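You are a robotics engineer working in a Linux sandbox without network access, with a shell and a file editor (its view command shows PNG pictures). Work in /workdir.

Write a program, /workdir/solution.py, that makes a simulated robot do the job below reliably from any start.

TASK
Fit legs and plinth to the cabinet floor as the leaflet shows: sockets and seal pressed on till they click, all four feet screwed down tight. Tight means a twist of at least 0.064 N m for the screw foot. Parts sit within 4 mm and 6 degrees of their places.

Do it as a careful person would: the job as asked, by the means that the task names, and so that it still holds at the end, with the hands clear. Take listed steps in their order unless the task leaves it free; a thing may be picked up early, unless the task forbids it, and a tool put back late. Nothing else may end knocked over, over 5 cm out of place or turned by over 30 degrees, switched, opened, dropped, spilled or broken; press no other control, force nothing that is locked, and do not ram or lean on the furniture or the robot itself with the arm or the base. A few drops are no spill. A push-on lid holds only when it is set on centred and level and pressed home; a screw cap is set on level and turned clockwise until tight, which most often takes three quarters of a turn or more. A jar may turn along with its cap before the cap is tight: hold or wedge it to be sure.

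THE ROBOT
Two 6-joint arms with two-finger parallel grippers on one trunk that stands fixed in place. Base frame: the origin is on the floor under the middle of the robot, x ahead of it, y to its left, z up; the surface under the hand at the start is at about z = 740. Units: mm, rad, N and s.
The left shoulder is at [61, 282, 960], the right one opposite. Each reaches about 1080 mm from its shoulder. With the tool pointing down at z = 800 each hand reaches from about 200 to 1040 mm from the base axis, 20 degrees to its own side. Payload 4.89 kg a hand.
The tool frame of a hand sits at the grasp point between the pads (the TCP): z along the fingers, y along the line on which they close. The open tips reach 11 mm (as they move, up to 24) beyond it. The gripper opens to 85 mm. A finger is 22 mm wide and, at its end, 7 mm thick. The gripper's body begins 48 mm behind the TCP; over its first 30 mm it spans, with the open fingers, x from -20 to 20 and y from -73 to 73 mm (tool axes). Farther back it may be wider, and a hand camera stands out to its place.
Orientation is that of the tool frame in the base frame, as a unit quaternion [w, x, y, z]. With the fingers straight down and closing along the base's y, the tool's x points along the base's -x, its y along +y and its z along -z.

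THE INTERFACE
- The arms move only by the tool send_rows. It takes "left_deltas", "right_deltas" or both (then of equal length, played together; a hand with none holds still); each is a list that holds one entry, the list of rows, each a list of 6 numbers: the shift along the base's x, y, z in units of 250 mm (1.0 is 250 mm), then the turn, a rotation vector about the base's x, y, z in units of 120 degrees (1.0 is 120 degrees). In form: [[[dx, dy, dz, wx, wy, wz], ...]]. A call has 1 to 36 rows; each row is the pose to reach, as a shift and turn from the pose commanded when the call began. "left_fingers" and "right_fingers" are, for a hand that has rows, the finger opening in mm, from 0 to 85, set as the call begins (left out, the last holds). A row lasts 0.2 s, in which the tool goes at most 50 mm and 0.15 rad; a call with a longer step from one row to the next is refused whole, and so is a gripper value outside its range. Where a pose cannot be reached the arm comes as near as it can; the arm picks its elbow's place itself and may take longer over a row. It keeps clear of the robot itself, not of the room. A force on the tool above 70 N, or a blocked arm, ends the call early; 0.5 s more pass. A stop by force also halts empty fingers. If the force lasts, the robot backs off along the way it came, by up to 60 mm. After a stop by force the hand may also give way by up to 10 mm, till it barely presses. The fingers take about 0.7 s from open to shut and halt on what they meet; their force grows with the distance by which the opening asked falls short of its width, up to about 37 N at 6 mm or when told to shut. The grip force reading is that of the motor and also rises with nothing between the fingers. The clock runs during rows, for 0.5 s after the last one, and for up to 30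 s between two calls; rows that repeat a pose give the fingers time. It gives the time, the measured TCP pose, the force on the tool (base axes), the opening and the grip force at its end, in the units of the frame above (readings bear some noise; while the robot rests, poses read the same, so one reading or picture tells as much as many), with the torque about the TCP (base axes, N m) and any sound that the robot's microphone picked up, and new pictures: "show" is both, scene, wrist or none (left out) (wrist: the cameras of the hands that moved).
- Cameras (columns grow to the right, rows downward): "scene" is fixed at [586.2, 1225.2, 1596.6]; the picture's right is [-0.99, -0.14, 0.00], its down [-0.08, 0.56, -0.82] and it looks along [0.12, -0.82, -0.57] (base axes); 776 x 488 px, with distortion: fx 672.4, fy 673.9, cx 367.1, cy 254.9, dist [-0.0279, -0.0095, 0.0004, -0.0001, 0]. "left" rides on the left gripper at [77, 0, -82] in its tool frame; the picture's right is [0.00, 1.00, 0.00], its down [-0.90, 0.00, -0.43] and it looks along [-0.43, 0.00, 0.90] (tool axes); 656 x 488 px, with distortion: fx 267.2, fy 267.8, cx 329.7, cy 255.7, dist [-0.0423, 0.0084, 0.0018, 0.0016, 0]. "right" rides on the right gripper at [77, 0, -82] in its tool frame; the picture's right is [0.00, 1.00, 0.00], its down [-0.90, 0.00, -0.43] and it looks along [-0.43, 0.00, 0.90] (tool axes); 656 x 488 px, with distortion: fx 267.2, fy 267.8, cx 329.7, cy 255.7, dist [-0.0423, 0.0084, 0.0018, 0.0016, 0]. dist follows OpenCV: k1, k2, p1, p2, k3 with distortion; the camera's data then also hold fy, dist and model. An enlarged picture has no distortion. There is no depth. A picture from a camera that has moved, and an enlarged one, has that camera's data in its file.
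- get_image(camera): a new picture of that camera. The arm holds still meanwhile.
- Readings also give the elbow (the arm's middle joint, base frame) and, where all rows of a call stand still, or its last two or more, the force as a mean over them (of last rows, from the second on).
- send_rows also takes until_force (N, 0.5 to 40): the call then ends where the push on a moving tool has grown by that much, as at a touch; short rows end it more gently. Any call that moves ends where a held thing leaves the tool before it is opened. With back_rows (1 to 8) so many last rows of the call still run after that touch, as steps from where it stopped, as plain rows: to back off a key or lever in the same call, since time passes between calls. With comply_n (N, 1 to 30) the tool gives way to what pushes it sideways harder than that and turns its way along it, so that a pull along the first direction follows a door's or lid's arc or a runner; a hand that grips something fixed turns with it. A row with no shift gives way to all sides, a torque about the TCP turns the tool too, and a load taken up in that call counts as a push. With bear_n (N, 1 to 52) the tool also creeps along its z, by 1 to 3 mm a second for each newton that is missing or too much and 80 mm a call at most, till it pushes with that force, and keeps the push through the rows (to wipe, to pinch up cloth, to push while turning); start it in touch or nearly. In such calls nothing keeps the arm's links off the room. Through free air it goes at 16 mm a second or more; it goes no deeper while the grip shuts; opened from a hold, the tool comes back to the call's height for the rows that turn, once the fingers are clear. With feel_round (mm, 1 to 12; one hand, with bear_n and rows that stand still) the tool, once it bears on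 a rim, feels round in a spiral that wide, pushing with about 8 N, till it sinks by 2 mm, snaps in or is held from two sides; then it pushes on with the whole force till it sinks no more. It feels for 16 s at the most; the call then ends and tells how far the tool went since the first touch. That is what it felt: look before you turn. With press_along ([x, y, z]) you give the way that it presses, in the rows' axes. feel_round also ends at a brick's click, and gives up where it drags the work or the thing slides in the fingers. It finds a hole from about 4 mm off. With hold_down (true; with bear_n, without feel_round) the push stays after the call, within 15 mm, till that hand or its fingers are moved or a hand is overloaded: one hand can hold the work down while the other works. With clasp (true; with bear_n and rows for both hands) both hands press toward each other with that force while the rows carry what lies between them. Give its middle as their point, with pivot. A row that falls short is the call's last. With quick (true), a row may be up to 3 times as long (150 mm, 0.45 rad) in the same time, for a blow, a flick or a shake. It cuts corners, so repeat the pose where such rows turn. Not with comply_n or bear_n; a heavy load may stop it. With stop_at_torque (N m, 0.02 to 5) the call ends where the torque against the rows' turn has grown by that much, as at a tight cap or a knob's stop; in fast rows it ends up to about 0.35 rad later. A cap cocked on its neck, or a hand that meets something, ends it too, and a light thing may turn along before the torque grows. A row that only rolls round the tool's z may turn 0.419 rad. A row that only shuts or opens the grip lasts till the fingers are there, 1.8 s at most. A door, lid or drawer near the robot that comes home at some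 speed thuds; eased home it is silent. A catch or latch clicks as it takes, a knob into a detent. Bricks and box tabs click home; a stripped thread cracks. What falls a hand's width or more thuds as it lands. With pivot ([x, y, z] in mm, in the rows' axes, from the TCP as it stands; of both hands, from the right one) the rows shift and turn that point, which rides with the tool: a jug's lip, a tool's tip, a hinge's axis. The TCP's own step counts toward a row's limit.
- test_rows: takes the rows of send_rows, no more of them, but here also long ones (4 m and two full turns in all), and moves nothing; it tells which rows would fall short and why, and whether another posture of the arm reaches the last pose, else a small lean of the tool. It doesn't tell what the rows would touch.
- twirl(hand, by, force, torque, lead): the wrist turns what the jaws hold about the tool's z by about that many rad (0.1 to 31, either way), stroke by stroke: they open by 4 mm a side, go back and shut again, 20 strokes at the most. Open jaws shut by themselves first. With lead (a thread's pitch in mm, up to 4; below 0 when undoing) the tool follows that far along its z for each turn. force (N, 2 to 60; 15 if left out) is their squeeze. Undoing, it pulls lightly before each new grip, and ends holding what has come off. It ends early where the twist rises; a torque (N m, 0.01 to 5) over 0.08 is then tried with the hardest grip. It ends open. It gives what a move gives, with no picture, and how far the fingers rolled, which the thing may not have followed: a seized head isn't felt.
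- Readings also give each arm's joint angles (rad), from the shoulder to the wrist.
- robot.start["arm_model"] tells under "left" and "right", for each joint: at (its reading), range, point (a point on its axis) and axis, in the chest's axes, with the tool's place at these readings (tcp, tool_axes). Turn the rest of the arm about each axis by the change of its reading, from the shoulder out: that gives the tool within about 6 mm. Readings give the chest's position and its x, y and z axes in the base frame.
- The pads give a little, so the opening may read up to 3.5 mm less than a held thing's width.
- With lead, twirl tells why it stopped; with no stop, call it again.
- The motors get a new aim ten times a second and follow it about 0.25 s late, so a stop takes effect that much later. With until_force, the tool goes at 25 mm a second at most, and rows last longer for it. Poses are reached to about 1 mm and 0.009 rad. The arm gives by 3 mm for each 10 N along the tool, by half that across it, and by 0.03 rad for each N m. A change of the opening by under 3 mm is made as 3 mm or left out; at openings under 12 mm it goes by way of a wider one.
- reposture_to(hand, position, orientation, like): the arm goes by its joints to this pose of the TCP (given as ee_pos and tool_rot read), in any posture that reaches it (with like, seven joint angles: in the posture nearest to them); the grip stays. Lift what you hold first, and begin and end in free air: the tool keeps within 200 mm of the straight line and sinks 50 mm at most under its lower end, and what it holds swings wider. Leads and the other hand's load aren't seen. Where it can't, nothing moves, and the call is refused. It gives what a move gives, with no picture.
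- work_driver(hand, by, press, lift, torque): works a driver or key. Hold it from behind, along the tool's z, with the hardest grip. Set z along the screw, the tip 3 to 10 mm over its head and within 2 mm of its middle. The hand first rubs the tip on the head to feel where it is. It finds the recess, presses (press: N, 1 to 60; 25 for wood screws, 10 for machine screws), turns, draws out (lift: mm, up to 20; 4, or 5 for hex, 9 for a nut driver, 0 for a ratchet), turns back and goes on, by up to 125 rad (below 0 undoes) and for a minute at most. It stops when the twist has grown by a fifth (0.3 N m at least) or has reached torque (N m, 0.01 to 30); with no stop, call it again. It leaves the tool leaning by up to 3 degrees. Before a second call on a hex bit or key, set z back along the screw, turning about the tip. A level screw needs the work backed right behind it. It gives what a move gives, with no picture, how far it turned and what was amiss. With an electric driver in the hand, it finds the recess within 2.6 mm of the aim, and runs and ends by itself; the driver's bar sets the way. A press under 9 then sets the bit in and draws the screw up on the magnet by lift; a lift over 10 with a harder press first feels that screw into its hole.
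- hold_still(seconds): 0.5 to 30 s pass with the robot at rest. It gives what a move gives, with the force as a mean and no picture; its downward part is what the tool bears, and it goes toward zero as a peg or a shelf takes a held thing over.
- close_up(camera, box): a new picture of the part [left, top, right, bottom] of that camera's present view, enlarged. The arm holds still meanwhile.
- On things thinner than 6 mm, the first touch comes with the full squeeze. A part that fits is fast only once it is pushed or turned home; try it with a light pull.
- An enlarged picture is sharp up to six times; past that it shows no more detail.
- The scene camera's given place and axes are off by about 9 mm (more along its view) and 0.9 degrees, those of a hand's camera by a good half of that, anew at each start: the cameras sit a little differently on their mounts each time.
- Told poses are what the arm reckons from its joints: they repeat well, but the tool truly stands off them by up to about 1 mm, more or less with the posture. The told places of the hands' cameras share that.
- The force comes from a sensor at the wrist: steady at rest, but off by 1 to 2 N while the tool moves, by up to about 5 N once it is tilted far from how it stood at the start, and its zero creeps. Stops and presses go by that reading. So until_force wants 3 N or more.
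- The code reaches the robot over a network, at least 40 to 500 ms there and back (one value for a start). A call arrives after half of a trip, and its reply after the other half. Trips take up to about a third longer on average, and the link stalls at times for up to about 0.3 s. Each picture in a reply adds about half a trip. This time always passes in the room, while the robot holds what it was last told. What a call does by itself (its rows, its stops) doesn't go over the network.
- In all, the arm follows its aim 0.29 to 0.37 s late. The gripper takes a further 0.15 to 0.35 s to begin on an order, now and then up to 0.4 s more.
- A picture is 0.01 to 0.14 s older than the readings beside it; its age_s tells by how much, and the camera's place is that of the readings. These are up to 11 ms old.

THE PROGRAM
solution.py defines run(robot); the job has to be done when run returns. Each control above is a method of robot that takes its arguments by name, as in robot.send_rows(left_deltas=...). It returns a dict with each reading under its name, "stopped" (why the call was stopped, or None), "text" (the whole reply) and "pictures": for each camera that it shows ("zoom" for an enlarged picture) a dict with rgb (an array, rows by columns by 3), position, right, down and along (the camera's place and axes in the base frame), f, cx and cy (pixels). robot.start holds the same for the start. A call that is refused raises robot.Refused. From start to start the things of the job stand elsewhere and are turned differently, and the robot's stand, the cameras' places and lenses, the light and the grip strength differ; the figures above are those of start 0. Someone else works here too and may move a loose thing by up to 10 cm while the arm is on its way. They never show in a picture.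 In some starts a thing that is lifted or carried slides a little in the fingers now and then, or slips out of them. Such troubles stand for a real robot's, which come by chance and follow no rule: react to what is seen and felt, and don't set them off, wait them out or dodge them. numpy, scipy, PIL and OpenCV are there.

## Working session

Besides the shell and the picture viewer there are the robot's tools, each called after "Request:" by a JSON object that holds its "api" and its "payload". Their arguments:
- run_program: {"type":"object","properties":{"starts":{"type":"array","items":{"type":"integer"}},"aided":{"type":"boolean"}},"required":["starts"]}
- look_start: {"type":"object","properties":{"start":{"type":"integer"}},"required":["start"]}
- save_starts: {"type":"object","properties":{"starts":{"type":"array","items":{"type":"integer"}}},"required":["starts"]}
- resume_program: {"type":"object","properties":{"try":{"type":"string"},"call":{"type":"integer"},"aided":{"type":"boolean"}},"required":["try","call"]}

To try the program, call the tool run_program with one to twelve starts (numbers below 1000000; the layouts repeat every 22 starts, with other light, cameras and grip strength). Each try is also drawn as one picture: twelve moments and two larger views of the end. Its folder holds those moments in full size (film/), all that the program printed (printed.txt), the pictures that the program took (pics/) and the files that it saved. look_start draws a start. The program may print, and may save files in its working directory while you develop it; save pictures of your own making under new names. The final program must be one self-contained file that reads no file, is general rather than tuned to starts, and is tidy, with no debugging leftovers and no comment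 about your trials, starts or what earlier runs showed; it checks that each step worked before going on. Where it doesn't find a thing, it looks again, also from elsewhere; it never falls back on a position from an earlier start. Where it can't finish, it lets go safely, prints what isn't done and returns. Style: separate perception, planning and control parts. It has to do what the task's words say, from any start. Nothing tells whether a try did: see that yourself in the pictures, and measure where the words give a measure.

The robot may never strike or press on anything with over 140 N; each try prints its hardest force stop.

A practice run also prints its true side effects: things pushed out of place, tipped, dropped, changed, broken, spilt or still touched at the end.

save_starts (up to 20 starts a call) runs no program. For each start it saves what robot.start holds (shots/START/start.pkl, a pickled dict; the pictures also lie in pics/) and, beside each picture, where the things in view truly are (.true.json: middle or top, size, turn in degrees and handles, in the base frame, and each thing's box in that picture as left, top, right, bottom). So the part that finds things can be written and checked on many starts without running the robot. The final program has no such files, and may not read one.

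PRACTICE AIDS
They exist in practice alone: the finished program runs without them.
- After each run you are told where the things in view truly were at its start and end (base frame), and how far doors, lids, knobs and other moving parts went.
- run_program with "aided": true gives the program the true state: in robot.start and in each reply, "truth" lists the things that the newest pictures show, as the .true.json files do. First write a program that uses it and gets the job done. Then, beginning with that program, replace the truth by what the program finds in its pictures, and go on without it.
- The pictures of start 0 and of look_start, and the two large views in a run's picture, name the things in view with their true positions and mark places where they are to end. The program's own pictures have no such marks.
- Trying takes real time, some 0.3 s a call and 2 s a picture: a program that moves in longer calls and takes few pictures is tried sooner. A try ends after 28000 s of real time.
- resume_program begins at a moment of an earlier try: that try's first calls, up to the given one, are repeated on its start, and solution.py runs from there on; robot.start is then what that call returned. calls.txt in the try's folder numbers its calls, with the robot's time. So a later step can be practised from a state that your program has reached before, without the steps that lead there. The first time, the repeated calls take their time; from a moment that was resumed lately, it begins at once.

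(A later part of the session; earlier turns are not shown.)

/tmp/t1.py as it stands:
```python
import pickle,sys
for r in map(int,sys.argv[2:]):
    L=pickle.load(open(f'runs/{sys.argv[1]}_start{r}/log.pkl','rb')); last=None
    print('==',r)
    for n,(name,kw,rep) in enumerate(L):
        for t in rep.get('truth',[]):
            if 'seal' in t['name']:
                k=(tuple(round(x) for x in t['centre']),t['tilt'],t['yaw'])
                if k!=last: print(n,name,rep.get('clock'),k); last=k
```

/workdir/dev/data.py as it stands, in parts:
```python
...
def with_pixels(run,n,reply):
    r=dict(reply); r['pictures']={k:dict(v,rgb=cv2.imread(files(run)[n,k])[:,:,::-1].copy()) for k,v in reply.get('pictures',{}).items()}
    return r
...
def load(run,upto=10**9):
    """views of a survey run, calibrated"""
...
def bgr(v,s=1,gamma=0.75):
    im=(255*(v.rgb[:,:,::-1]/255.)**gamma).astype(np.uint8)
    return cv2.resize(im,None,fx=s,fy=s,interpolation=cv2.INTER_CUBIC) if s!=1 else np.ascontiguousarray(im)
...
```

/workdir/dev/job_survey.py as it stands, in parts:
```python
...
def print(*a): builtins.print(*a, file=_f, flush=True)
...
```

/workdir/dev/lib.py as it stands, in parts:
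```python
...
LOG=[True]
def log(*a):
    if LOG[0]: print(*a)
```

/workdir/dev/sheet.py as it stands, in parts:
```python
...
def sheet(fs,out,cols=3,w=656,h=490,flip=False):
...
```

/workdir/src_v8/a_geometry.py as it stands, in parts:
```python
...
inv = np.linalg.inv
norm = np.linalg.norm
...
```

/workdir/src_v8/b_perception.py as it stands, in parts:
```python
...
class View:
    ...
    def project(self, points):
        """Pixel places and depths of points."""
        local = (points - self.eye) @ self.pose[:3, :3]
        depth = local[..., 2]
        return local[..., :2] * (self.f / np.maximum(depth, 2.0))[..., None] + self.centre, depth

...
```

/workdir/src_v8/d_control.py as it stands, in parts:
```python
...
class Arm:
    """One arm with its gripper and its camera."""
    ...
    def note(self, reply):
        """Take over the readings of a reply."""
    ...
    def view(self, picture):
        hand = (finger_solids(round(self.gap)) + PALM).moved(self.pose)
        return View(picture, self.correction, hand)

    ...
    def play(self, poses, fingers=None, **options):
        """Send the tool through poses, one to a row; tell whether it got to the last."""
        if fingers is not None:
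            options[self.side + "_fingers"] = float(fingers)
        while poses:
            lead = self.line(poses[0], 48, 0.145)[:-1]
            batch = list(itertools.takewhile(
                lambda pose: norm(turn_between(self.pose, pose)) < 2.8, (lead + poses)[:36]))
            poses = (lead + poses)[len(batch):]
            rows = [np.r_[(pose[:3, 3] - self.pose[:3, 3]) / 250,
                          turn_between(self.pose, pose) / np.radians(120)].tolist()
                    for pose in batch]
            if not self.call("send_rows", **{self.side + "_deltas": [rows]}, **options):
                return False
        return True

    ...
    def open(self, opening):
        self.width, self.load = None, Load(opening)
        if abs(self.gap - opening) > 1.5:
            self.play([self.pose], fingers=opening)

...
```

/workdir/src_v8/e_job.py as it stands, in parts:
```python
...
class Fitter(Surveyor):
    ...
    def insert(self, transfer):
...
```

```bash
cd /workdir && sed -i 's/for r in (91,102)/for r in map(int,sys.argv[2:])/; s#runs/021_start{r}#runs/{sys.argv[1]}_start{r}#' /tmp/t1.py && python3 /tmp/t1.py 022 103 118 | awk '{printf "%s | ", $0; if (NR%3==0) print ""}' | sed 's/send_rows //g' | cut -c1-200
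```

```text
== 103 | 0 start 0.0 ((795, -385, 766), 0, 0.0) | 678 1896.2 ((795, -386, 766), 1, 0.0) | 
679 1898.7 ((795, -385, 811), 1, 0.0) | 681 1927.6 ((711, -31, 945), 90, 90.0) | 683 1928.9 ((711, -32, 945), 90, 90.0) | 
684 1930.0 ((712, -31, 944), 91, 90.0) | 685 1932.3 ((712, -31, 906), 91, 90.0) | 686 1934.0 ((712, -31, 902), 91, 90.0) | 
687 1935.3 ((712, -31, 901), 90, 90.0) | 718 1997.0 ((712, -31, 902), 92, 90.0) | 719 1999.5 ((712, -32, 946), 92, 90.0) | 
723 2014.3 ((715, -31, 941), 178, 91.0) | 727 2018.2 ((721, -34, 940), 177, 83.0) | 728 2019.3 ((721, -33, 940), 177, 83.0) | 
729 2021.6 ((722, -33, 900), 177, 83.0) | 730 2023.2 ((722, -34, 897), 178, 83.0) | 731 2024.5 ((721, -34, 897), 180, 83.0) | 
903 2352.7 ((718, -33, 898), 177, 82.0) | 904 2353.9 ((720, -33, 897), 180, 83.0) | == 118 | 
0 start 0.0 ((795, -285, 766), 0, 0.0) | 718 2091.0 ((795, -285, 766), 1, 0.0) | 719 2093.6 ((795, -285, 811), 1, 0.0) | 
721 2133.8 ((711, 72, 944), 90, -90.0) | 723 2135.2 ((711, 72, 944), 90, -91.0) | 724 2136.3 ((711, 72, 943), 90, -91.0) | 
725 2138.7 ((711, 72, 904), 90, -91.0) | 726 2140.2 ((711, 72, 902), 90, -91.0) | 727 2141.6 ((710, 72, 902), 90, -91.0) | 
749 2195.9 ((709, 72, 902), 91, -91.0) | 750 2198.4 ((709, 72, 947), 91, -91.0) | 754 2203.2 ((709, 72, 902), 91, -91.0) | 
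755 2204.5 ((709, 72, 902), 90, -91.0) | 807 2309.6 ((710, 71, 945), 90, -91.0) | 810 close_up None ((710, 71, 944), 90, -91.0) | 
811 2315.1 ((709, 71, 902), 90, -91.0) | 864 2421.5 ((710, 72, 902), 90, -91.0) | 865 2424.0 ((710, 71, 945), 90, -91.0) | 
869 2469.0 ((902, -25, 1059), 149, 6.0) | 870 2489.4 ((743, -180, 806), 171, -1.0) | 874 2494.0 ((747, -176, 819), 172, 0.0) | 
875 2495.1 ((745, -176, 819), 172, 0.0) | 876 2497.5 ((745, -176, 780), 172, 0.0) | 877 2500.2 ((745, -176, 767), 172, 0.0) | 
878 2501.5 ((745, -177, 759), 180, -1.0) | 911 2580.6 ((745, -176, 759), 180, -1.0) | 912 2583.1 ((745, -176, 804), 180, -1.0) | 
914 2617.4 ((711, 72, 944), 90, -90.0) | 916 2618.8 ((710, 72, 944), 90, -90.0) | 917 2619.9 ((710, 71, 944), 90, -90.0) | 
918 2622.3 ((710, 71, 905), 90, -90.0) | 919 2624.0 ((710, 71, 902), 90, -90.0) | 
```

```bash
cd /workdir && cat > dev/seal_sets.py <<'E'
"""collect the examine pictures of the seal with its true state"""
import sys; sys.path.insert(0,'/workdir/dev')
from lost import *
out=[]
for run in sys.argv[1:]:
    lib.LOG[0]=False
    first,floor,_,R=load(run,54); corr={v.side:inv(v.told)@v.pose for v in first}
    arms={s:Arm(R,s) for s in('left','right')}; cur=[]; seal=None; seen_board=False
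    L=R.log
    for n,(name,kw,r) in enumerate(L):
        if 'left_ee_pos' in r:
            for x in arms.values(): x.note(r)
        for t in r.get('truth',[]):
            if 'seal' in t['name']: seal=t
        if name=='close_up' and L[n-1][0]=='get_image' and arms[kw['camera']].gap>80 and kw['box'][2]-kw['box'][0]<135:
            x=arms[kw['camera']]; x.correction=corr[x.side]
            z=x.view(with_pixels(run,n,r)['pictures']['zoom']); 
            if norm(z.project(np.array([seal['centre']],float))[0][0]-z.size/2)<120:
                if cur and n-cur[-1][0]>6: out.append((run,floor,cur)); cur=[]
                cur.append((n,x.view(with_pixels(run,n-1,L[n-1][2])['pictures'][x.side]),z,seal))
    if cur: out.append((run,floor,cur))
for k,(run,floor,c) in enumerate(out): print(k,run[-3:],c[0][0],len(c),c[0][3]['centre'],c[0][3]['tilt'],c[0][3]['yaw'])
pickle.dump(out,open('/tmp/seal_sets.pkl','wb'))
E
python3 dev/seal_sets.py runs/022_start{103,108,110,111,112,113,115,116,118,124} | awk '{printf "%s | ", $0; if (NR%3==0) print ""}' | sed 's/\.0//g'; ls -la /tmp/seal_sets.pkl
```

```text
0 103 634 1 [795, -385, 766] 0 0 | 1 103 663 3 [795, -385, 766] 0 0 | 2 103 695 6 [712, -31, 901] 90 90 | 
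3 103 801 3 [721, -34, 897] 180 83 | 4 103 851 15 [721, -34, 897] 180 83 | 5 108 611 1 [795, -385, 766] 0 0 | 
6 108 638 3 [795, -385, 766] 0 0 | 7 108 670 6 [710, -31, 901] 90 90 | 8 108 695 3 [710, -31, 901] 90 90 | 
9 108 739 9 [713, -26, 897] 180 90 | 10 108 817 6 [713, -26, 897] 180 90 | 11 110 587 1 [795, -385, 766] 0 0 | 
12 110 614 3 [795, -385, 766] 0 0 | 13 110 646 6 [710, -27, 902] 90 -91 | 14 111 650 1 [795, -285, 766] 0 0 | 
15 111 676 3 [795, -285, 766] 0 0 | 16 111 707 3 [711, 73, 901] 90 -91 | 17 111 751 3 [711, 73, 901] 90 -91 | 
18 111 767 3 [711, 73, 901] 90 -91 | 19 111 817 6 [712, 72, 901] 90 -91 | 20 111 871 6 [712, 72, 901] 90 -91 | 
21 112 657 1 [795, -185, 766] 0 0 | 22 112 726 3 [795, -185, 766] 0 0 | 23 112 758 9 [710, 169, 902] 90 89 | 
24 112 799 6 [710, 169, 902] 90 89 | 25 112 854 9 [711, 169, 897] 180 90 | 26 113 676 1 [795, -285, 766] 0 0 | 
27 113 702 3 [795, -285, 766] 0 0 | 28 113 734 6 [708, 68, 902] 90 -90 | 29 113 810 6 [712, 68, 897] 180 -92 | 
30 113 867 3 [749, -179, 759] 0 0 | 31 115 634 1 [795, -385, 766] 0 0 | 32 115 661 3 [795, -385, 766] 0 0 | 
33 115 693 6 [712, -28, 901] 90 -90 | 34 115 749 6 [713, -28, 897] 180 -92 | 35 115 862 6 [713, -28, 897] 180 -91 | 
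36 116 653 1 [845, -185, 766] 0 0 | 37 116 687 1 [845, -185, 766] 0 0 | 38 116 757 3 [845, -185, 766] 0 0 | 
39 116 792 3 [931, -88, 763] 90 -27 | 40 116 823 3 [792, -79, 763] 90 30 | 41 116 865 6 [758, 171, 901] 90 89 | 
42 116 917 6 [758, 167, 901] 90 -91 | 43 116 961 6 [757, 167, 901] 90 -91 | 44 118 703 3 [795, -285, 766] 0 0 | 
45 118 735 3 [710, 72, 902] 90 -91 | 46 118 782 6 [709, 72, 902] 90 -91 | 47 118 840 6 [709, 71, 902] 90 -91 | 
48 118 887 6 [745, -177, 759] 180 -1 | 49 118 928 3 [710, 71, 902] 90 -90 | 50 124 659 1 [794, -286, 766] 0 0 | 
51 124 685 3 [794, -286, 766] 0 0 | 52 124 716 6 [709, 67, 901] 90 -91 | 53 124 772 6 [716, 71, 897] 180 -76 | 
54 124 819 3 [716, 71, 897] 180 -76 | 55 124 857 3 [716, 71, 897] 180 -75 | 56 124 895 3 [716, 71, 897] 180 -73 | 
57 124 964 3 [746, -8, 780] 172 -80 | -rw-r--r-- 1 agent agent 470387083 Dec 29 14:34 /tmp/seal_sets.pkl
```

```bash
cd /workdir && cat > /tmp/t8.py <<'E'
import sys; sys.path.insert(0,'/workdir/dev')
from lost import *
S=pickle.load(open('/tmp/seal_sets.pkl','rb'))
S=[(run,floor,c[:3]) for run,floor,c in S if len(c)>=3]
pickle.dump(S,open('/tmp/seal_sets3.pkl','wb'))
S0=pickle.load(open('/tmp/seal_sets.pkl','rb'))
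ims=[]
for k in (2,45,3,39):
    for n,w,z,t in S0[k][2][:3]: ims.append(bgr(z))
sheet(ims,'/tmp/a.png',3,430,320)
E
python3 /tmp/t8.py; rm /tmp/seal_sets.pkl
```

```text
(no output)
```

View /tmp/a.png

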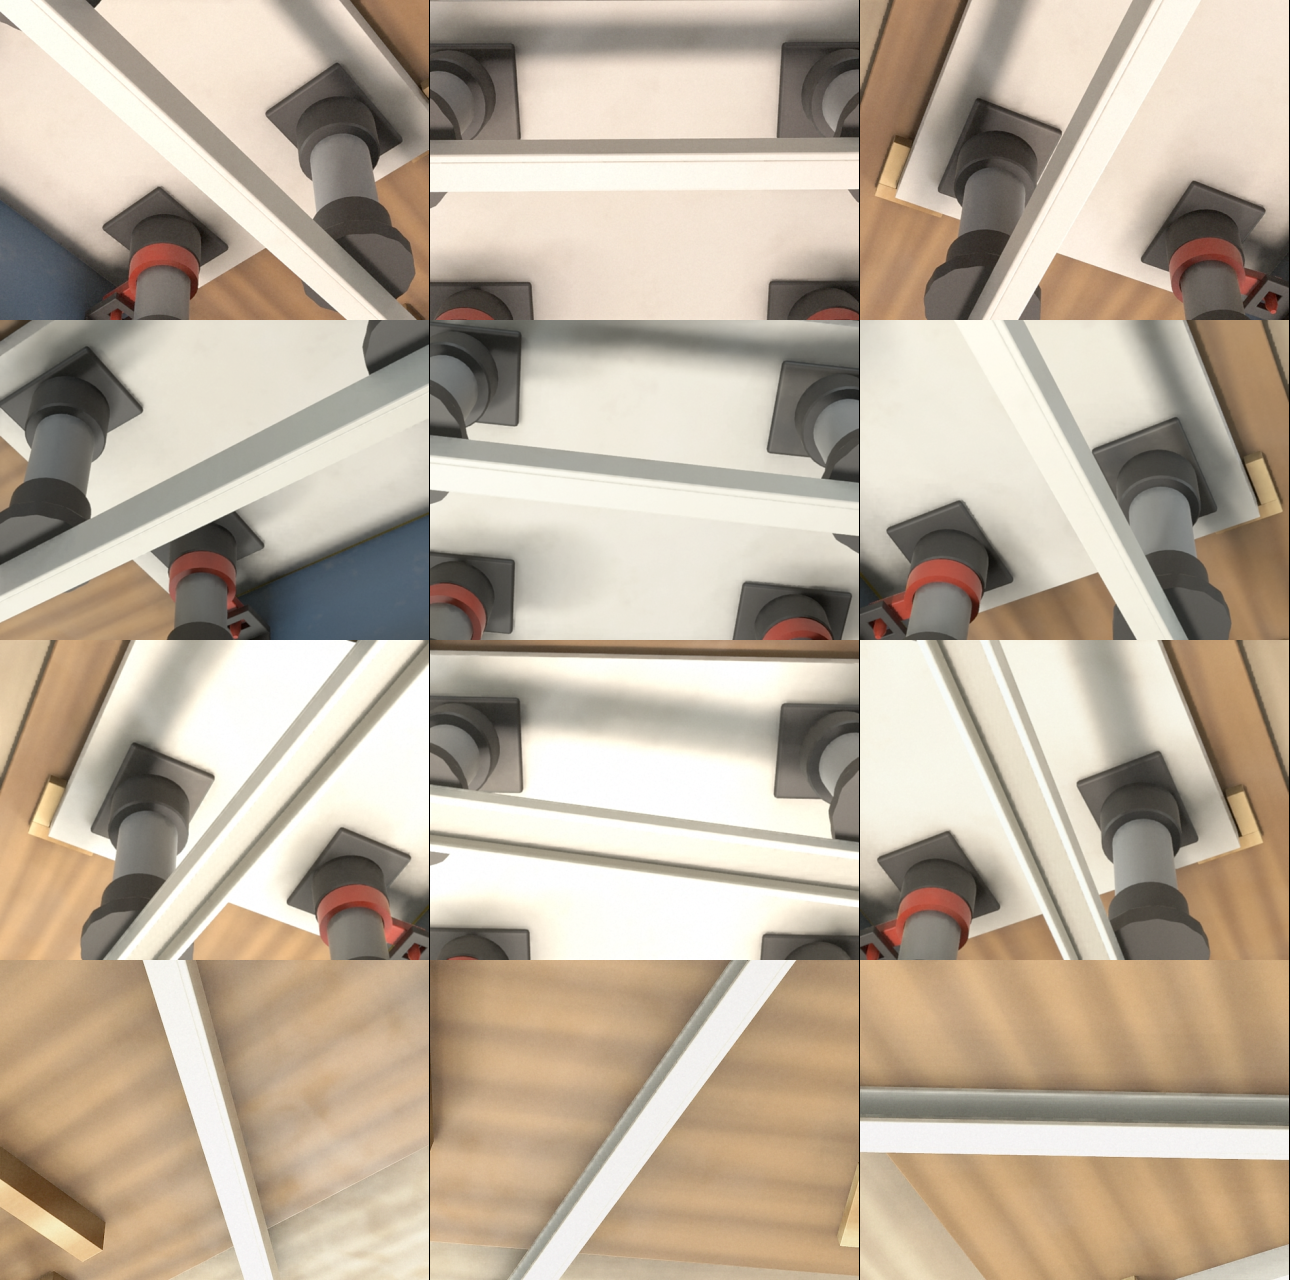

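```bash
cd /workdir && echo "== 104"; awk '/DROP screw/{f=1} f' runs/022_start104/dev.txt | cut -c1-150 | head -60; echo "== 120"; awk '/DROP plinth/{f=1} f' runs/022_start120/dev.txt | cut -c1-150 | head -40
```

```text
== 104
DROP screw foot [649.8, -120.0, 915.6] 873.7
    ! []
TROUBLE the right hand has lost what it held 877.6
  search [ 649. -119.  897.] ['screw foot']
  found screw foot [ 647.6 -122.5  769. ] lean 0 q 0.69
screw foot 0 [897 s]: right from [ 648. -122.  769.] tilt 0 cost 0.0 
  inspect q 0.81/104 d[ 0.2  0.5 -0.5] r[-0.1  0.2  0. ]
  at grasp [-0.3 -0.1  0.4]
  lifted 53.6 [ 0.6 -0.6 -0.1]
  in hand q 0.73/108 d[-0.2  0.5 -0.2] r[0.  0.3 0. ]
  in hand q 0.77/104 d[0.1 0.7 0.1] r[ 0. -0.  0.]
  host q 0.90/94 d[-2.4  1.7  0.6] r[-0.1  0.   0. ]
    ! ["stopped in row 8 (right hand): the force on the tool changed by as much as was asked; the commanded pose now lies on the row's lin"]
  touch h 0.7 [ 0.3 -0.2] [-0.5  0.   1.5]
  inspect q 0.81/105 d[-0.1  0.3 -0.3] r[-0.1 -0.1  0. ]
  from above right 0
  inspect q 0.79/105 d[ 0.2 -0.   0.1] r[ 0.  0. -0.]
  twirl 6.30 [-1.6 -1.4 -1.6] [ 0.9  -0.84  0.12] 984.1 ['stopped', 'text', 'clock', 'chest position', 'chest axes', 'fingers rolled', 'strokes', 'tru
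  twirl 6.30 [-0.6 -0.9 -4.4] [ 1.14 -0.77  0.62] 1016.1 
  twirl 6.30 [ 0.2 -0.5 -8. ] [ 1.   -0.4   0.43] 1048.6 
    ! ['fingers rolled: 0.017', 'strokes: 2', 'stopped: the twist at the wrist rose to the torque asked for']
  twirl 0.02 [-0.   0.  -8.5] [ 0.91 -0.55  0.33] 1064.0 
  inspect q 0.79/105 d[-0.2  0.   0. ] r[0.1 0.2 0. ]
  off seat d[-2.4  2.   0.5] r[ 0.2  0.3 -0.1]
screw foot 1 [1072 s]: left from [ 690. -224.  769.] tilt 0 cost 0.0 
  inspect q 0.77/104 d[ 0.2 -1.2 -0.6] r[ 0.5  0.  -0. ]
  at grasp [ 0.   0.3 -0.1]
  lifted 53.6 [ 0.7 -0.2 -0.9]
  in hand q 0.81/108 d[-0.5  0.7  0.4] r[-0.2 -0.1  0.1]
  in hand q 0.75/110 d[-0.4 -0.2 -0.1] r[0.1 0.  0. ]
  host q 0.81/74 d[-1.1  0.1  0.3] r[0.1 0.1 0. ]
    ! ["stopped in row 8 (left hand): the force on the tool changed by as much as was asked; the commanded pose now lies on the row's line"]
  touch h -0.3 [0.3 0.3] [ 0.4 -0.1  0.4]
  inspect q 0.77/104 d[ 0.2 -0.5 -0.1] r[ 0.7  0.  -0. ]
  from above left 0
  inspect q 0.76/106 d[-0.   0.1 -0.1] r[-0.  0.  0.]
  twirl 6.30 [-0.4 -0.3 -2.1] [ 0.66 -0.41 -0.23] 1173.6 ['stopped', 'text', 'clock', 'chest position', 'chest axes', 'fingers rolled', 'strokes', 'tr
  twirl 6.30 [-0.2  0.8 -5.3] [ 0.68 -0.84 -0.16] 1206.0 
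  twirl 6.30 [-0.6  0.5 -7. ] [ 0.91 -0.76 -0.41] 1238.7 
    ! ['fingers rolled: 0.017', 'strokes: 2', 'stopped: the twist at the wrist rose to the torque asked for']
  twirl 0.02 [ 0.4  0.3 -7.6] [ 0.39 -0.79 -0.29] 1253.8 
  inspect q 0.75/105 d[ 0.3  0.4 -0.5] r[-0.1 -0.1 -0. ]
  off seat d[-0.3  0.3 -0.5] r[0.4 0.  0.1]
screw foot 2 [1262 s]: right from [ 824. -130.  769.] tilt 0 cost 0.0 
  inspect q 0.80/104 d[ 0.3  0.4 -0.3] r[-0.2  0.1  0. ]
  at grasp [0.4 0.1 0.4]
  lifted 53.6 [ 1.1 -1.1 -0.2]
  in hand q 0.73/110 d[-0.7 -0.  -0.1] r[ 0.1  0.  -0.1]
  in hand q 0.69/105 d[ 0.3  0.6 -0.1] r[0.5 0.  0. ]
  host q 0.88/114 d[-2.3  2.6  0.6] r[-0.1  0.1  0. ]
    ! ["stopped in row 8 (right hand): the force on the tool changed by as much as was asked; the commanded pose now lies on the row's lin"]
  touch h 0.8 [-0.1  0.1] [-0.4  0.5  0.9]
  inspect q 0.82/104 d[ 0.3 -0.6 -0.6] r[ 0.4  0.  -0. ]
  from above right 0
  inspect q 0.83/107 d[0.  0.1 0.2] r[-0.1 -0.   0. ]
  twirl 6.30 [-0.8 -1.4 -2.3] [ 1.22 -0.88  0.26] 1353.7 ['stopped', 'text', 'clock', 'chest position', 'chest axes', 'fingers rolled', 'strokes', 'tr
  twirl 6.30 [-1.  -1.3 -5.1] [ 1.32 -1.35  0.89] 1385.7 
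  twirl 6.30 [-1.5 -0.6 -7.8] [ 1.23 -0.56  1.13] 1417.2 
    ! ['fingers rolled: 0.017', 'strokes: 2', 'stopped: the twist at the wrist rose to the torque asked for']
  twirl 0.02 [-0.3 -0.6 -8.3] [ 1.24 -0.56  0.48] 1432.1 
== 120
DROP plinth clip [938.4, -144.0, 937.5] 668.6
    ! []
TROUBLE the right hand has lost what it held 672.4
  search [ 941. -158.  921.] ['plinth clip']
  found plinth clip [ 938.2 -153.1  764.3] lean 1 q 0.73
plinth clip 0 [690 s]: right from [ 938. -153.  764.] tilt 20 cost 3.8 
  inspect q 0.81/190 d[0.  0.1 0.1] r[-0.9 -0.1  0.1]
  at grasp [ 0.5 -0.2 -0.4]
  lifted 40.4 [0.4 1.1 0. ]
  in hand q 0.90/100 d[-0.1 -0.5 -0.1] r[-0.1  0.  -0.4]
  in hand q 0.87/103 d[0.8 0.1 0.2] r[ 0.   0.1 -0.3]
  host q 0.86/79 d[1.5 0.4 1.6] r[-0.1  0.1  0. ]
  touch h -2.3 [0.4 0.4] [0.8 0.3 0.1]
  inspect q 0.78/158 d[-0.5 -0.4  2.4] r[ 0.  -0.3 -0.9]
  off seat d[1.1 0.1 2.4] r[ 0.  -0.3 -0.9]
plinth clip 1 [744 s]: left from [993. 373. 762.] tilt 10 cost 6.8 
  inspect q 0.80/192 d[ 1.2  0.7 -0.2] r[-0.6 -0.   0.3]
  at grasp [-0.8 -0.4 -0.9]
  lifted 40.4 [ 0.4 -0.2 -0.7]
  in hand q 0.81/123 d[ 0.   0.6 -0.2] r[-0.1 -0.2  1. ]
    ! ['heard: thud', 'stopped in row 4 (left hand): the held thing left the tool; the commanded pose is now the measured one']
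TROUBLE the left hand has lost what it held 781.1
  search [958. 375. 943.] ['plinth clip']
  found plinth clip [937.2 313.5 767.2] lean 90 q 0.63
TROUBLE no way is found to bring a plinth clip to its place 799.9
  search [937. 313. 767.] ['plinth clip']
  found plinth clip [936.9 313.4 767.4] lean 90 q 0.63
TROUBLE no way is found to bring a plinth clip to its place 816.5
  search [937. 313. 767.] ['plinth clip']
  found plinth clip [936.7 313.3 767.5] lean 91 q 0.63
TROUBLE no way is found to bring a plinth clip to its place 833.2
  search [937. 313. 767.] ['plinth clip']
  found plinth clip [936.9 313.3 767.3] lean 90 q 0.61
TROUBLE no way is found to bring a plinth clip to its place 850.1
  search [937. 313. 767.] ['plinth clip']
  found plinth clip [936.7 313.3 767.7] lean 90 q 0.61
TROUBLE no way is found to bring a plinth clip to its place 866.9
  search [937. 313. 768.] ['plinth clip']
  found plinth clip [936.8 313.2 767.4] lean 91 q 0.62
TROUBLE no way is found to bring a plinth clip to its place 883.7
```

```bash
cd /workdir && echo "== 116"; tail -22 runs/022_start116/dev.txt | cut -c1-150; python3 /tmp/t1.py 022 116 | tail -8;  echo; grep -h -A2 "first q" runs/0{16,18,19,20,21,22}*/dev.txt | grep -E "first|in hand" | sed 's/  first q/F/; s/  in hand q/->/' | paste - - | awk '{split($2,a,"/"); for(i=1;i<=NF;i++) if($i=="->"){split($(i+1),b,"/"); s=""; for(j=i+2;j<=NF;j++) s=s" "$j}; printf "%.2f %s %s %s\n", b[1]-a[1], $2, b[1]"/"b[2], s}' | sort -n | python3 -c "
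import sys,re
import numpy as np
for l in sys.stdin:
    v=[float(x) for x in re.findall(r'-?\d+\.\d*',l.split('d[')[1])]
    d=np.linalg.norm(v[:3]); r=np.linalg.norm(v[3:])
    if d>4 or r>5: print(l.split('d[')[0].strip(),'%.0fmm %.0fdeg'%(d,r),end=' | ')
"
```

```text
== 116
plinth seal 0 [2366 s]: left from [757. 177. 910.] tilt 90 cost 25.8 rest
  examine q 0.70/2417 d[-0.1  2.2  0.2] r[3.1 0.4 0.9]
  inspect q 0.73/344 d[ 0.1 -0.1 -0.7] r[-0.4  1.1 -0.3]
  at grasp [ 0.4 -0.5 -0.7]
  lifted 14.0 [-0.7 -0.6  0.3]
  first q 0.59/221 d[-0.2  0.8  7.5] r[ 0.1 -0.1  0.2]
  slid? q 0.68/273 d[-7.7  3.3 35.4] r[ -3.8 -19.8   0.8]
  in hand q 0.68/283 d[-7.7  3.3 35.3] r[ -3.8 -19.8   0.9]
    ! ["stopped in row 11 (left hand): the force on the tool changed by as much as was asked; the commanded pose now lies on the row's lin"]
TROUBLE the plinth seal did not come up with the hand 2410.9
  search [763. 186. 874.] ['plinth seal']
  found plinth seal [755.4 167.5 900.7] lean 91 q 0.60
plinth seal 0 [2424 s]: left from [755. 168. 901.] tilt 90 cost 25.7 rest
  examine q 0.68/2530 d[ 2.1 -0.4  4.2] r[  0.  -16.6   0.1]
TROUBLE the plinth seal does not lie as was thought 2453.9
plinth seal 0 [2454 s]: left from [758. 167. 905.] tilt 90 cost 25.8 rest
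  examine q 0.69/2527 d[-1.  -0.6  3.5] r[-2.6  1.  -0.7]
  inspect q 0.74/343 d[-0.9 -0.  -0.9] r[0.8 1.4 0.3]
  at grasp [-0.   0.1  0.2]
  gap 0.0
    ! ['heard: thud, thud']
TROUBLE the hand did not get hold of the plinth seal 2490.1
898 send_rows 2328.9 ((758, 168, 906), 98, -91.0)
899 send_rows 2330.1 ((759, 167, 906), 98, -91.0)
900 send_rows 2331.4 ((758, 167, 901), 90, -91.0)
940 send_rows 2399.2 ((757, 167, 902), 90, -91.0)
941 send_rows 2401.7 ((756, 167, 946), 90, -91.0)
945 send_rows 2406.5 ((757, 167, 901), 90, -91.0)
984 send_rows 2485.7 ((521, 172, 479), 99, -143.0)
985 send_rows 2487.2 ((607, -105, 7), 180, 77.0)

-0.05 0.75/157 0.70/167 12mm 1deg | 0.00 0.80/184 0.80/183 13mm 0deg | 0.02 0.74/173 0.76/172 16mm 38deg | 0.03 0.45/315 0.48/294 13mm 17deg | 0.03 0.73/155 0.76/154 30mm 1deg | 0.04 0.52/251 0.56/285 23mm 13deg | 0.05 0.29/348 0.34/405 3mm 8deg | 0.05 0.47/250 0.52/195 5mm 14deg | 0.06 0.50/281 0.56/284 8mm 8deg | 0.08 0.46/285 0.54/263 5mm 2deg | 0.09 0.59/221 0.68/283 36mm 20deg | 0.16 0.50/163 0.66/236 5mm 8deg | 0.20 0.40/253 0.60/281 4mm 4deg | 0.20 0.53/191 0.73/239 16mm 32deg | 0.21 0.40/285 0.61/284 12mm 5deg | 0.21 0.50/194 0.71/229 16mm 30deg | 0.23 0.53/193 0.76/143 16mm 32deg | 0.23 0.54/187 0.77/175 2mm 11deg | 0.23 0.55/190 0.78/143 16mm 32deg | 0.25 0.41/251 0.66/297 3mm 6deg | 0.26 0.56/129 0.82/114 3mm 10deg | 0.27 0.51/112 0.78/120 5mm 5deg | 0.28 0.42/229 0.70/260 5mm 4deg | 0.31 0.47/165 0.78/158 0mm 9deg | 0.31 0.56/382 0.87/317 8mm 15deg | 0.33 0.42/80 0.75/104 6mm 20deg | 0.38 0.43/187 0.81/170 8mm 12deg | 0.39 0.38/202 0.77/274 21mm 1deg | 
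```

```bash
cd /workdir && awk '/DROP screw/{f=1} f' runs/022_start104/dev.txt | cut -c1-170 | sed -n 61,110p; python3 - <<'E'
import pickle
L=pickle.load(open('/workdir/runs/022_start104/log.pkl','rb')); last={}
for n,(name,kw,rep) in enumerate(L):
    if rep.get('clock',0)>1480 and rep.get('clock',0)<1700:
        tr=[(t['name'][-4:],[round(x) for x in t['centre']],t['tilt']) for t in rep.get('truth',[]) if ('tube' in t['name'] or 'foot' in t['name']) and t['centre'][1]>20 and t['centre'][0]<800]
        side='left' if 'left_deltas' in kw or kw.get('hand')=='left' else 'right'
        print(n,name,rep['clock'],side,rep[side+'_ee_pos'],rep[side+'_finger_gap'],(rep['stopped'] or '')[:30],tr)
E
```

```text
  inspect q 0.82/107 d[0.  0.1 0. ] r[-0.1  0.   0. ]
  off seat d[-2.1  2.4  0.4] r[-0.   0.1  0.1]
screw foot 3 [1440 s]: right from [ 816. -226.  769.] tilt 10 cost 0.3 
  inspect q 0.81/113 d[0.6 0.1 0.1] r[ 0.1 -0.2 -0. ]
  at grasp [-0.3 -0.3 -0.2]
  lifted 52.7 [ 1.5 -0.5 -0.3]
  in hand q 0.79/113 d[0.4 0.5 0.2] r[-0.1 -0.1  0.1]
  in hand q 0.75/118 d[-1.4 -0.2 -0.4] r[0.3 0.4 0.1]
  host q 0.81/104 d[-1.8  2.6  0.7] r[-0.1  0.2  0. ]
    ! ["stopped in row 8 (right hand): the force on the tool changed by as much as was asked; the commanded pose now lies on the row's lin"]
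  touch h 4.2 [ 0.1 -0.1] [-0.2  0.3  1.6]
  feel h 4.1 [2.1 1.2] [-0.5  0.2  5.8]
  unloaded h 4.2 [2.1 1.3] [-3.  -0.9  2.7]
  wiggle h 4.1 [2.4 1.5] [-3.  -2.2  7. ]
  unloaded h 4.2 [2.6 1.2] [-2.5 -0.6  2.6]
  feel h 4.1 [4.1 2.7] [-1.4  0.2  5.7]
  unloaded h 4.3 [4.3 2.7] [-2.6  0.2  2. ]
  in hand q 0.75/118 d[ 1.5 -0.1  2.7] r[-0.3  2.1 -1. ]
  host q 0.16/103 d[ 1.5 -0.7  0.1] r[-0.   0.1 -0. ]
TROUBLE the leg tube is not where it was thought to be 1553.3
  in hand q 0.75/118 d[-0.3  0.2  0.2] r[-0.   0.1  0.1]
    ! ["stopped in row 17 (right hand): the force on the tool changed by as much as was asked; the commanded pose now lies on the row's li"]
  in hand q 0.75/113 d[ 0.3  0.3 -0.1] r[-0.1 -0.2  0.1]
    ! ["stopped in row 14 (right hand): the force on the tool changed by as much as was asked; the commanded pose now lies on the row's li"]
  in hand q 0.77/113 d[-0.2  0.2 -0. ] r[-0.2  0.2 -0. ]
    ! ["stopped in row 15 (right hand): the force on the tool changed by as much as was asked; the commanded pose now lies on the row's li"]
    ! ["stopped in row 7 (right hand): the force on the tool changed by as much as was asked; the commanded pose now lies on the row's lin"]
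  survey ['screw foot']
  floor q 0.81/577 d[-0.7  1.2  0. ] r[-0.  -0.  -0.3]
   watch leg tube 3 [711. 169. 827.] 0.13/254
  found leg tube [ 751.2 -181.1  801.5] lean 0 q 0.49
  found screw foot [ 750.9 -180.8  856.1] lean 1 q 0.65
leg tube 3 [1672 s]: right from [ 751. -181.  802.] tilt 50 cost 11.8 rest
  inspect q 0.77/143 d[-0.5  0.7 -1. ] r[ 0.1 -0.3 -0.3]
  at grasp [0.3 0.1 0.2]
  lifted 31.6 [ 2.1 -1.6 -2. ]
  in hand q 0.82/126 d[0.5 1.  0.3] r[-4.4  1.5 -2.4]
TROUBLE there is no free way for the right arm 1715.7
  in hand q 0.84/64 d[-0.1 -0.9 -0.4] r[ 9.4 -0.1  5.4]
  in hand q 0.82/153 d[ 0.6  0.4 -0.3] r[-8.8  0.1 -5.9]
    ! ["stopped in row 8 (right hand): the force on the tool changed by as much as was asked; the commanded pose now lies on the row's lin"]
  inspect q 0.63/185 d[-0.   0.2  0.6] r[-0.1 -0.7 -1. ]
leg tube 3 [1750 s]: right from [746.  89. 819.] tilt 0 cost 0.0 
    ! ["stopped in row 1 (right hand): the force on the tool changed by as much as was asked; the commanded pose now lies on the row's lin"]
TROUBLE the right arm was stopped on its way 1760.0
leg tube 3 [1760 s]: right from [746.  89. 819.] tilt 0 cost 0.0 
   watch leg tube None [746.  89. 819.] 0.44/173
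    ! ["stopped in row 1 (right hand): the force on the tool changed by as much as was asked; the commanded pose now lies on the row's lin"]
TROUBLE the right arm was stopped on its way 1763.0
leg tube 3 [1763 s]: right from [746.  89. 819.] tilt 0 cost 0.0 
529 send_rows 1485.6 right [710.5, 187.8, 947.0] 52.7  [('tube', [709, 170, 828], 0), ('foot', [711, 188, 929], 0)]
532 send_rows 1488.1 right [708.1, 170.1, 925.8] 52.7  [('tube', [709, 170, 828], 0), ('foot', [709, 171, 905], 1)]
533 send_rows 1489.1 right [708.7, 169.2, 927.0] 52.7  [('tube', [709, 170, 828], 0), ('foot', [709, 170, 906], 1)]
534 send_rows 1490.4 right [707.4, 169.7, 918.1] 52.7  [('tube', [709, 170, 828], 0), ('foot', [708, 170, 897], 1)]
535 send_rows 1491.7 right [707.5, 169.6, 918.1] 52.7  [('tube', [709, 170, 828], 0), ('foot', [708, 170, 897], 1)]
536 send_rows 1492.8 right [707.4, 169.6, 918.1] 52.7  [('tube', [709, 170, 828], 0), ('foot', [708, 170, 897], 1)]
537 send_rows 1495.1 right [708.1, 169.5, 902.6] 52.7 stopped in row 8 (right hand): [('tube', [709, 170, 828], 1), ('foot', [709, 170, 882], 1)]
538 send_rows 1512.5 right [710.1, 170.8, 902.5] 52.7  [('tube', [710, 171, 828], 1), ('foot', [710, 171, 882], 1)]
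539 send_rows 1513.6 right [710.1, 170.9, 902.5] 52.7  [('tube', [710, 171, 828], 1), ('foot', [710, 171, 882], 1)]
540 send_rows 1514.7 right [710.0, 170.9, 902.6] 52.7  [('tube', [710, 171, 828], 1), ('foot', [710, 171, 882], 1)]
541 send_rows 1515.8 right [710.1, 170.9, 902.6] 52.7  [('tube', [710, 171, 828], 1), ('foot', [710, 171, 882], 1)]
542 send_rows 1521.4 right [710.4, 171.1, 902.5] 52.7  [('tube', [710, 171, 828], 1), ('foot', [711, 171, 882], 1)]
543 send_rows 1522.5 right [710.4, 171.1, 902.5] 52.7  [('tube', [710, 171, 828], 1), ('foot', [711, 171, 882], 1)]
544 send_rows 1523.6 right [710.4, 171.2, 902.6] 52.7  [('tube', [710, 171, 828], 1), ('foot', [711, 171, 882], 1)]
545 send_rows 1524.7 right [710.4, 171.2, 902.6] 52.7  [('tube', [710, 171, 828], 1), ('foot', [711, 171, 882], 1)]
546 send_rows 1525.8 right [710.6, 170.8, 902.6] 52.7  [('tube', [710, 171, 828], 1), ('foot', [711, 171, 882], 1)]
547 send_rows 1526.9 right [710.6, 170.8, 902.6] 52.7  [('tube', [710, 171, 828], 1), ('foot', [711, 171, 882], 1)]
548 send_rows 1543.9 right [712.1, 172.3, 902.5] 52.7  [('tube', [711, 171, 828], 2), ('foot', [712, 172, 882], 2)]
549 send_rows 1545.0 right [712.1, 172.2, 902.5] 52.7  [('tube', [711, 171, 828], 2), ('foot', [712, 172, 882], 2)]
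550 send_rows 1546.1 right [712.0, 172.5, 902.6] 52.7  [('tube', [711, 171, 828], 2), ('foot', [712, 172, 882], 2)]
551 send_rows 1547.2 right [712.0, 172.5, 902.6] 52.7  [('tube', [711, 171, 828], 2), ('foot', [712, 172, 882], 2)]
552 send_rows 1548.3 right [712.3, 172.2, 902.7] 52.7  [('tube', [711, 171, 828], 2), ('foot', [712, 172, 882], 2)]
553 send_rows 1549.3 right [712.3, 172.3, 902.7] 52.7  [('tube', [711, 171, 828], 2), ('foot', [712, 172, 882], 2)]
554 send_rows 1551.0 right [713.3, 172.4, 925.0] 52.7  [('tube', [712, 172, 850], 2), ('foot', [714, 173, 904], 2)]
555 send_rows 1553.3 right [709.5, 186.5, 946.3] 52.7  [('tube', [708, 186, 872], 2), ('foot', [710, 187, 926], 2)]
558 send_rows 1555.6 right [709.6, 186.4, 976.4] 52.7  [('tube', [708, 186, 902], 2), ('foot', [710, 187, 956], 2)]
560 send_rows 1577.4 right [748.1, -181.5, 876.6] 52.7 stopped in row 17 (right hand) []
561 send_rows 1580.4 right [747.8, -181.6, 934.7] 52.7  []
562 send_rows 1582.3 right [748.1, -181.7, 964.6] 52.7  []
564 send_rows 1597.8 right [776.2, 68.7, 894.6] 52.7 stopped in row 14 (right hand) [('tube', [778, 69, 820], 1), ('foot', [777, 69, 874], 1)]
565 send_rows 1599.6 right [776.7, 68.8, 922.3] 52.7  [('tube', [778, 70, 848], 1), ('foot', [778, 69, 902], 1)]
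566 send_rows 1601.5 right [776.8, 68.7, 952.3] 52.7  [('tube', [778, 69, 878], 1), ('foot', [778, 69, 932], 1)]
568 send_rows 1619.7 right [748.4, -180.4, 876.4] 52.7 stopped in row 15 (right hand) []
569 send_rows 1621.5 right [748.8, -180.9, 903.7] 52.7  []
570 send_rows 1623.6 right [749.2, -181.0, 876.5] 52.7 stopped in row 7 (right hand): []
571 send_rows 1624.9 right [749.1, -181.0, 876.5] 64.5  []
572 send_rows 1627.8 right [737.6, -176.7, 930.0] 64.5  []
573 send_rows 1632.3 right [865.3, -377.2, 1042.6] 64.5  []
574 send_rows 1633.8 right [865.4, -377.1, 1042.6] 85.2  []
576 send_rows 1636.2 right [765.4, -367.1, 1043.0] 85.2  []
578 send_rows 1638.7 right [666.4, -300.6, 1045.2] 85.2  []
580 send_rows 1641.0 right [764.4, -243.5, 1011.9] 85.2  []
582 send_rows 1643.0 right [879.9, -151.7, 1004.0] 85.2  []
584 send_rows 1645.5 right [905.4, -364.7, 1009.5] 85.2  []
586 send_rows 1648.3 right [729.1, -162.1, 1042.3] 85.2  []
588 send_rows 1652.4 right [420.3, -579.8, 1020.0] 85.2  []
589 send_rows 1656.3 left [864.1, 514.8, 1043.0] 71.9  []
590 send_rows 1657.8 left [863.8, 514.9, 1042.9] 84.9  []
592 send_rows 1660.3 left [763.5, 505.4, 1043.3] 84.9  []
594 send_rows 1662.7 left [665.2, 438.1, 1046.4] 84.9  []
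596 send_rows 1665.0 left [762.1, 380.7, 1012.5] 84.9  []
598 send_rows 1667.0 left [879.1, 289.4, 1003.6] 84.9  []
600 send_rows 1669.5 left [903.8, 502.2, 1010.4] 84.9  []
602 send_rows 1672.4 left [728.3, 299.0, 1043.3] 84.9  []
604 send_rows 1696.0 left [420.5, 579.7, 1020.1] 84.9  []
605 send_rows 1699.7 right [703.1, -206.7, 918.9] 85.2  []
```

```bash
cd /workdir && ls && wc -l src/* && cat dev/build.py && cat dev/ed.py
```

```text
dev
pics
runs
shots
solution.py
src
src_v1
src_v2
src_v3
src_v4
src_v5
src_v6
src_v7
src_v8
start0
   510 src/a_geometry.py
   747 src/b_perception.py
   456 src/c_planning.py
   165 src/d_control.py
   594 src/e_job.py
  2472 total
"""python3 dev/build.py [job file] : dev build with recorder;  python3 dev/build.py final : clean build"""
import sys,glob
parts=sorted(glob.glob('/workdir/src/*.py'))
extra=sys.argv[1:]
s=''.join(open(p).read() for p in parts)
open('/workdir/dev/lib.py','w').write(s+open('/workdir/dev/aids.py').read()+"\n\nLOG=[True]\ndef log(*a):\n    if LOG[0]: print(*a)\n")
if extra==['final']:
    s=''.join(l for l in s.splitlines(True) if not l.rstrip().endswith('# DEV'))
else:
    s+=''.join(open(p).read() for p in ['/workdir/dev/aids.py']+extra)+open('/workdir/dev/rec.py').read()
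open('/workdir/solution.py','w').write(s)
compile(s,'solution.py','exec'); print(len(s.splitlines()),'lines')
G='/workdir/src/a_geometry.py'; P='/workdir/src/b_perception.py'; C='/workdir/src/c_planning.py'; D='/workdir/src/d_control.py'; J='/workdir/src/e_job.py'
def sub(path, old, new, count=1):
    s=open(path).read(); assert s.count(old)>=1, (path, old[:60]); open(path,'w').write(s.replace(old,new,count))
def between(path, a, b, new):
    s=open(path).read(); i=s.index(a); j=s.index(b,i) if b else len(s); open(path,'w').write(s[:i]+new+s[j:])
```

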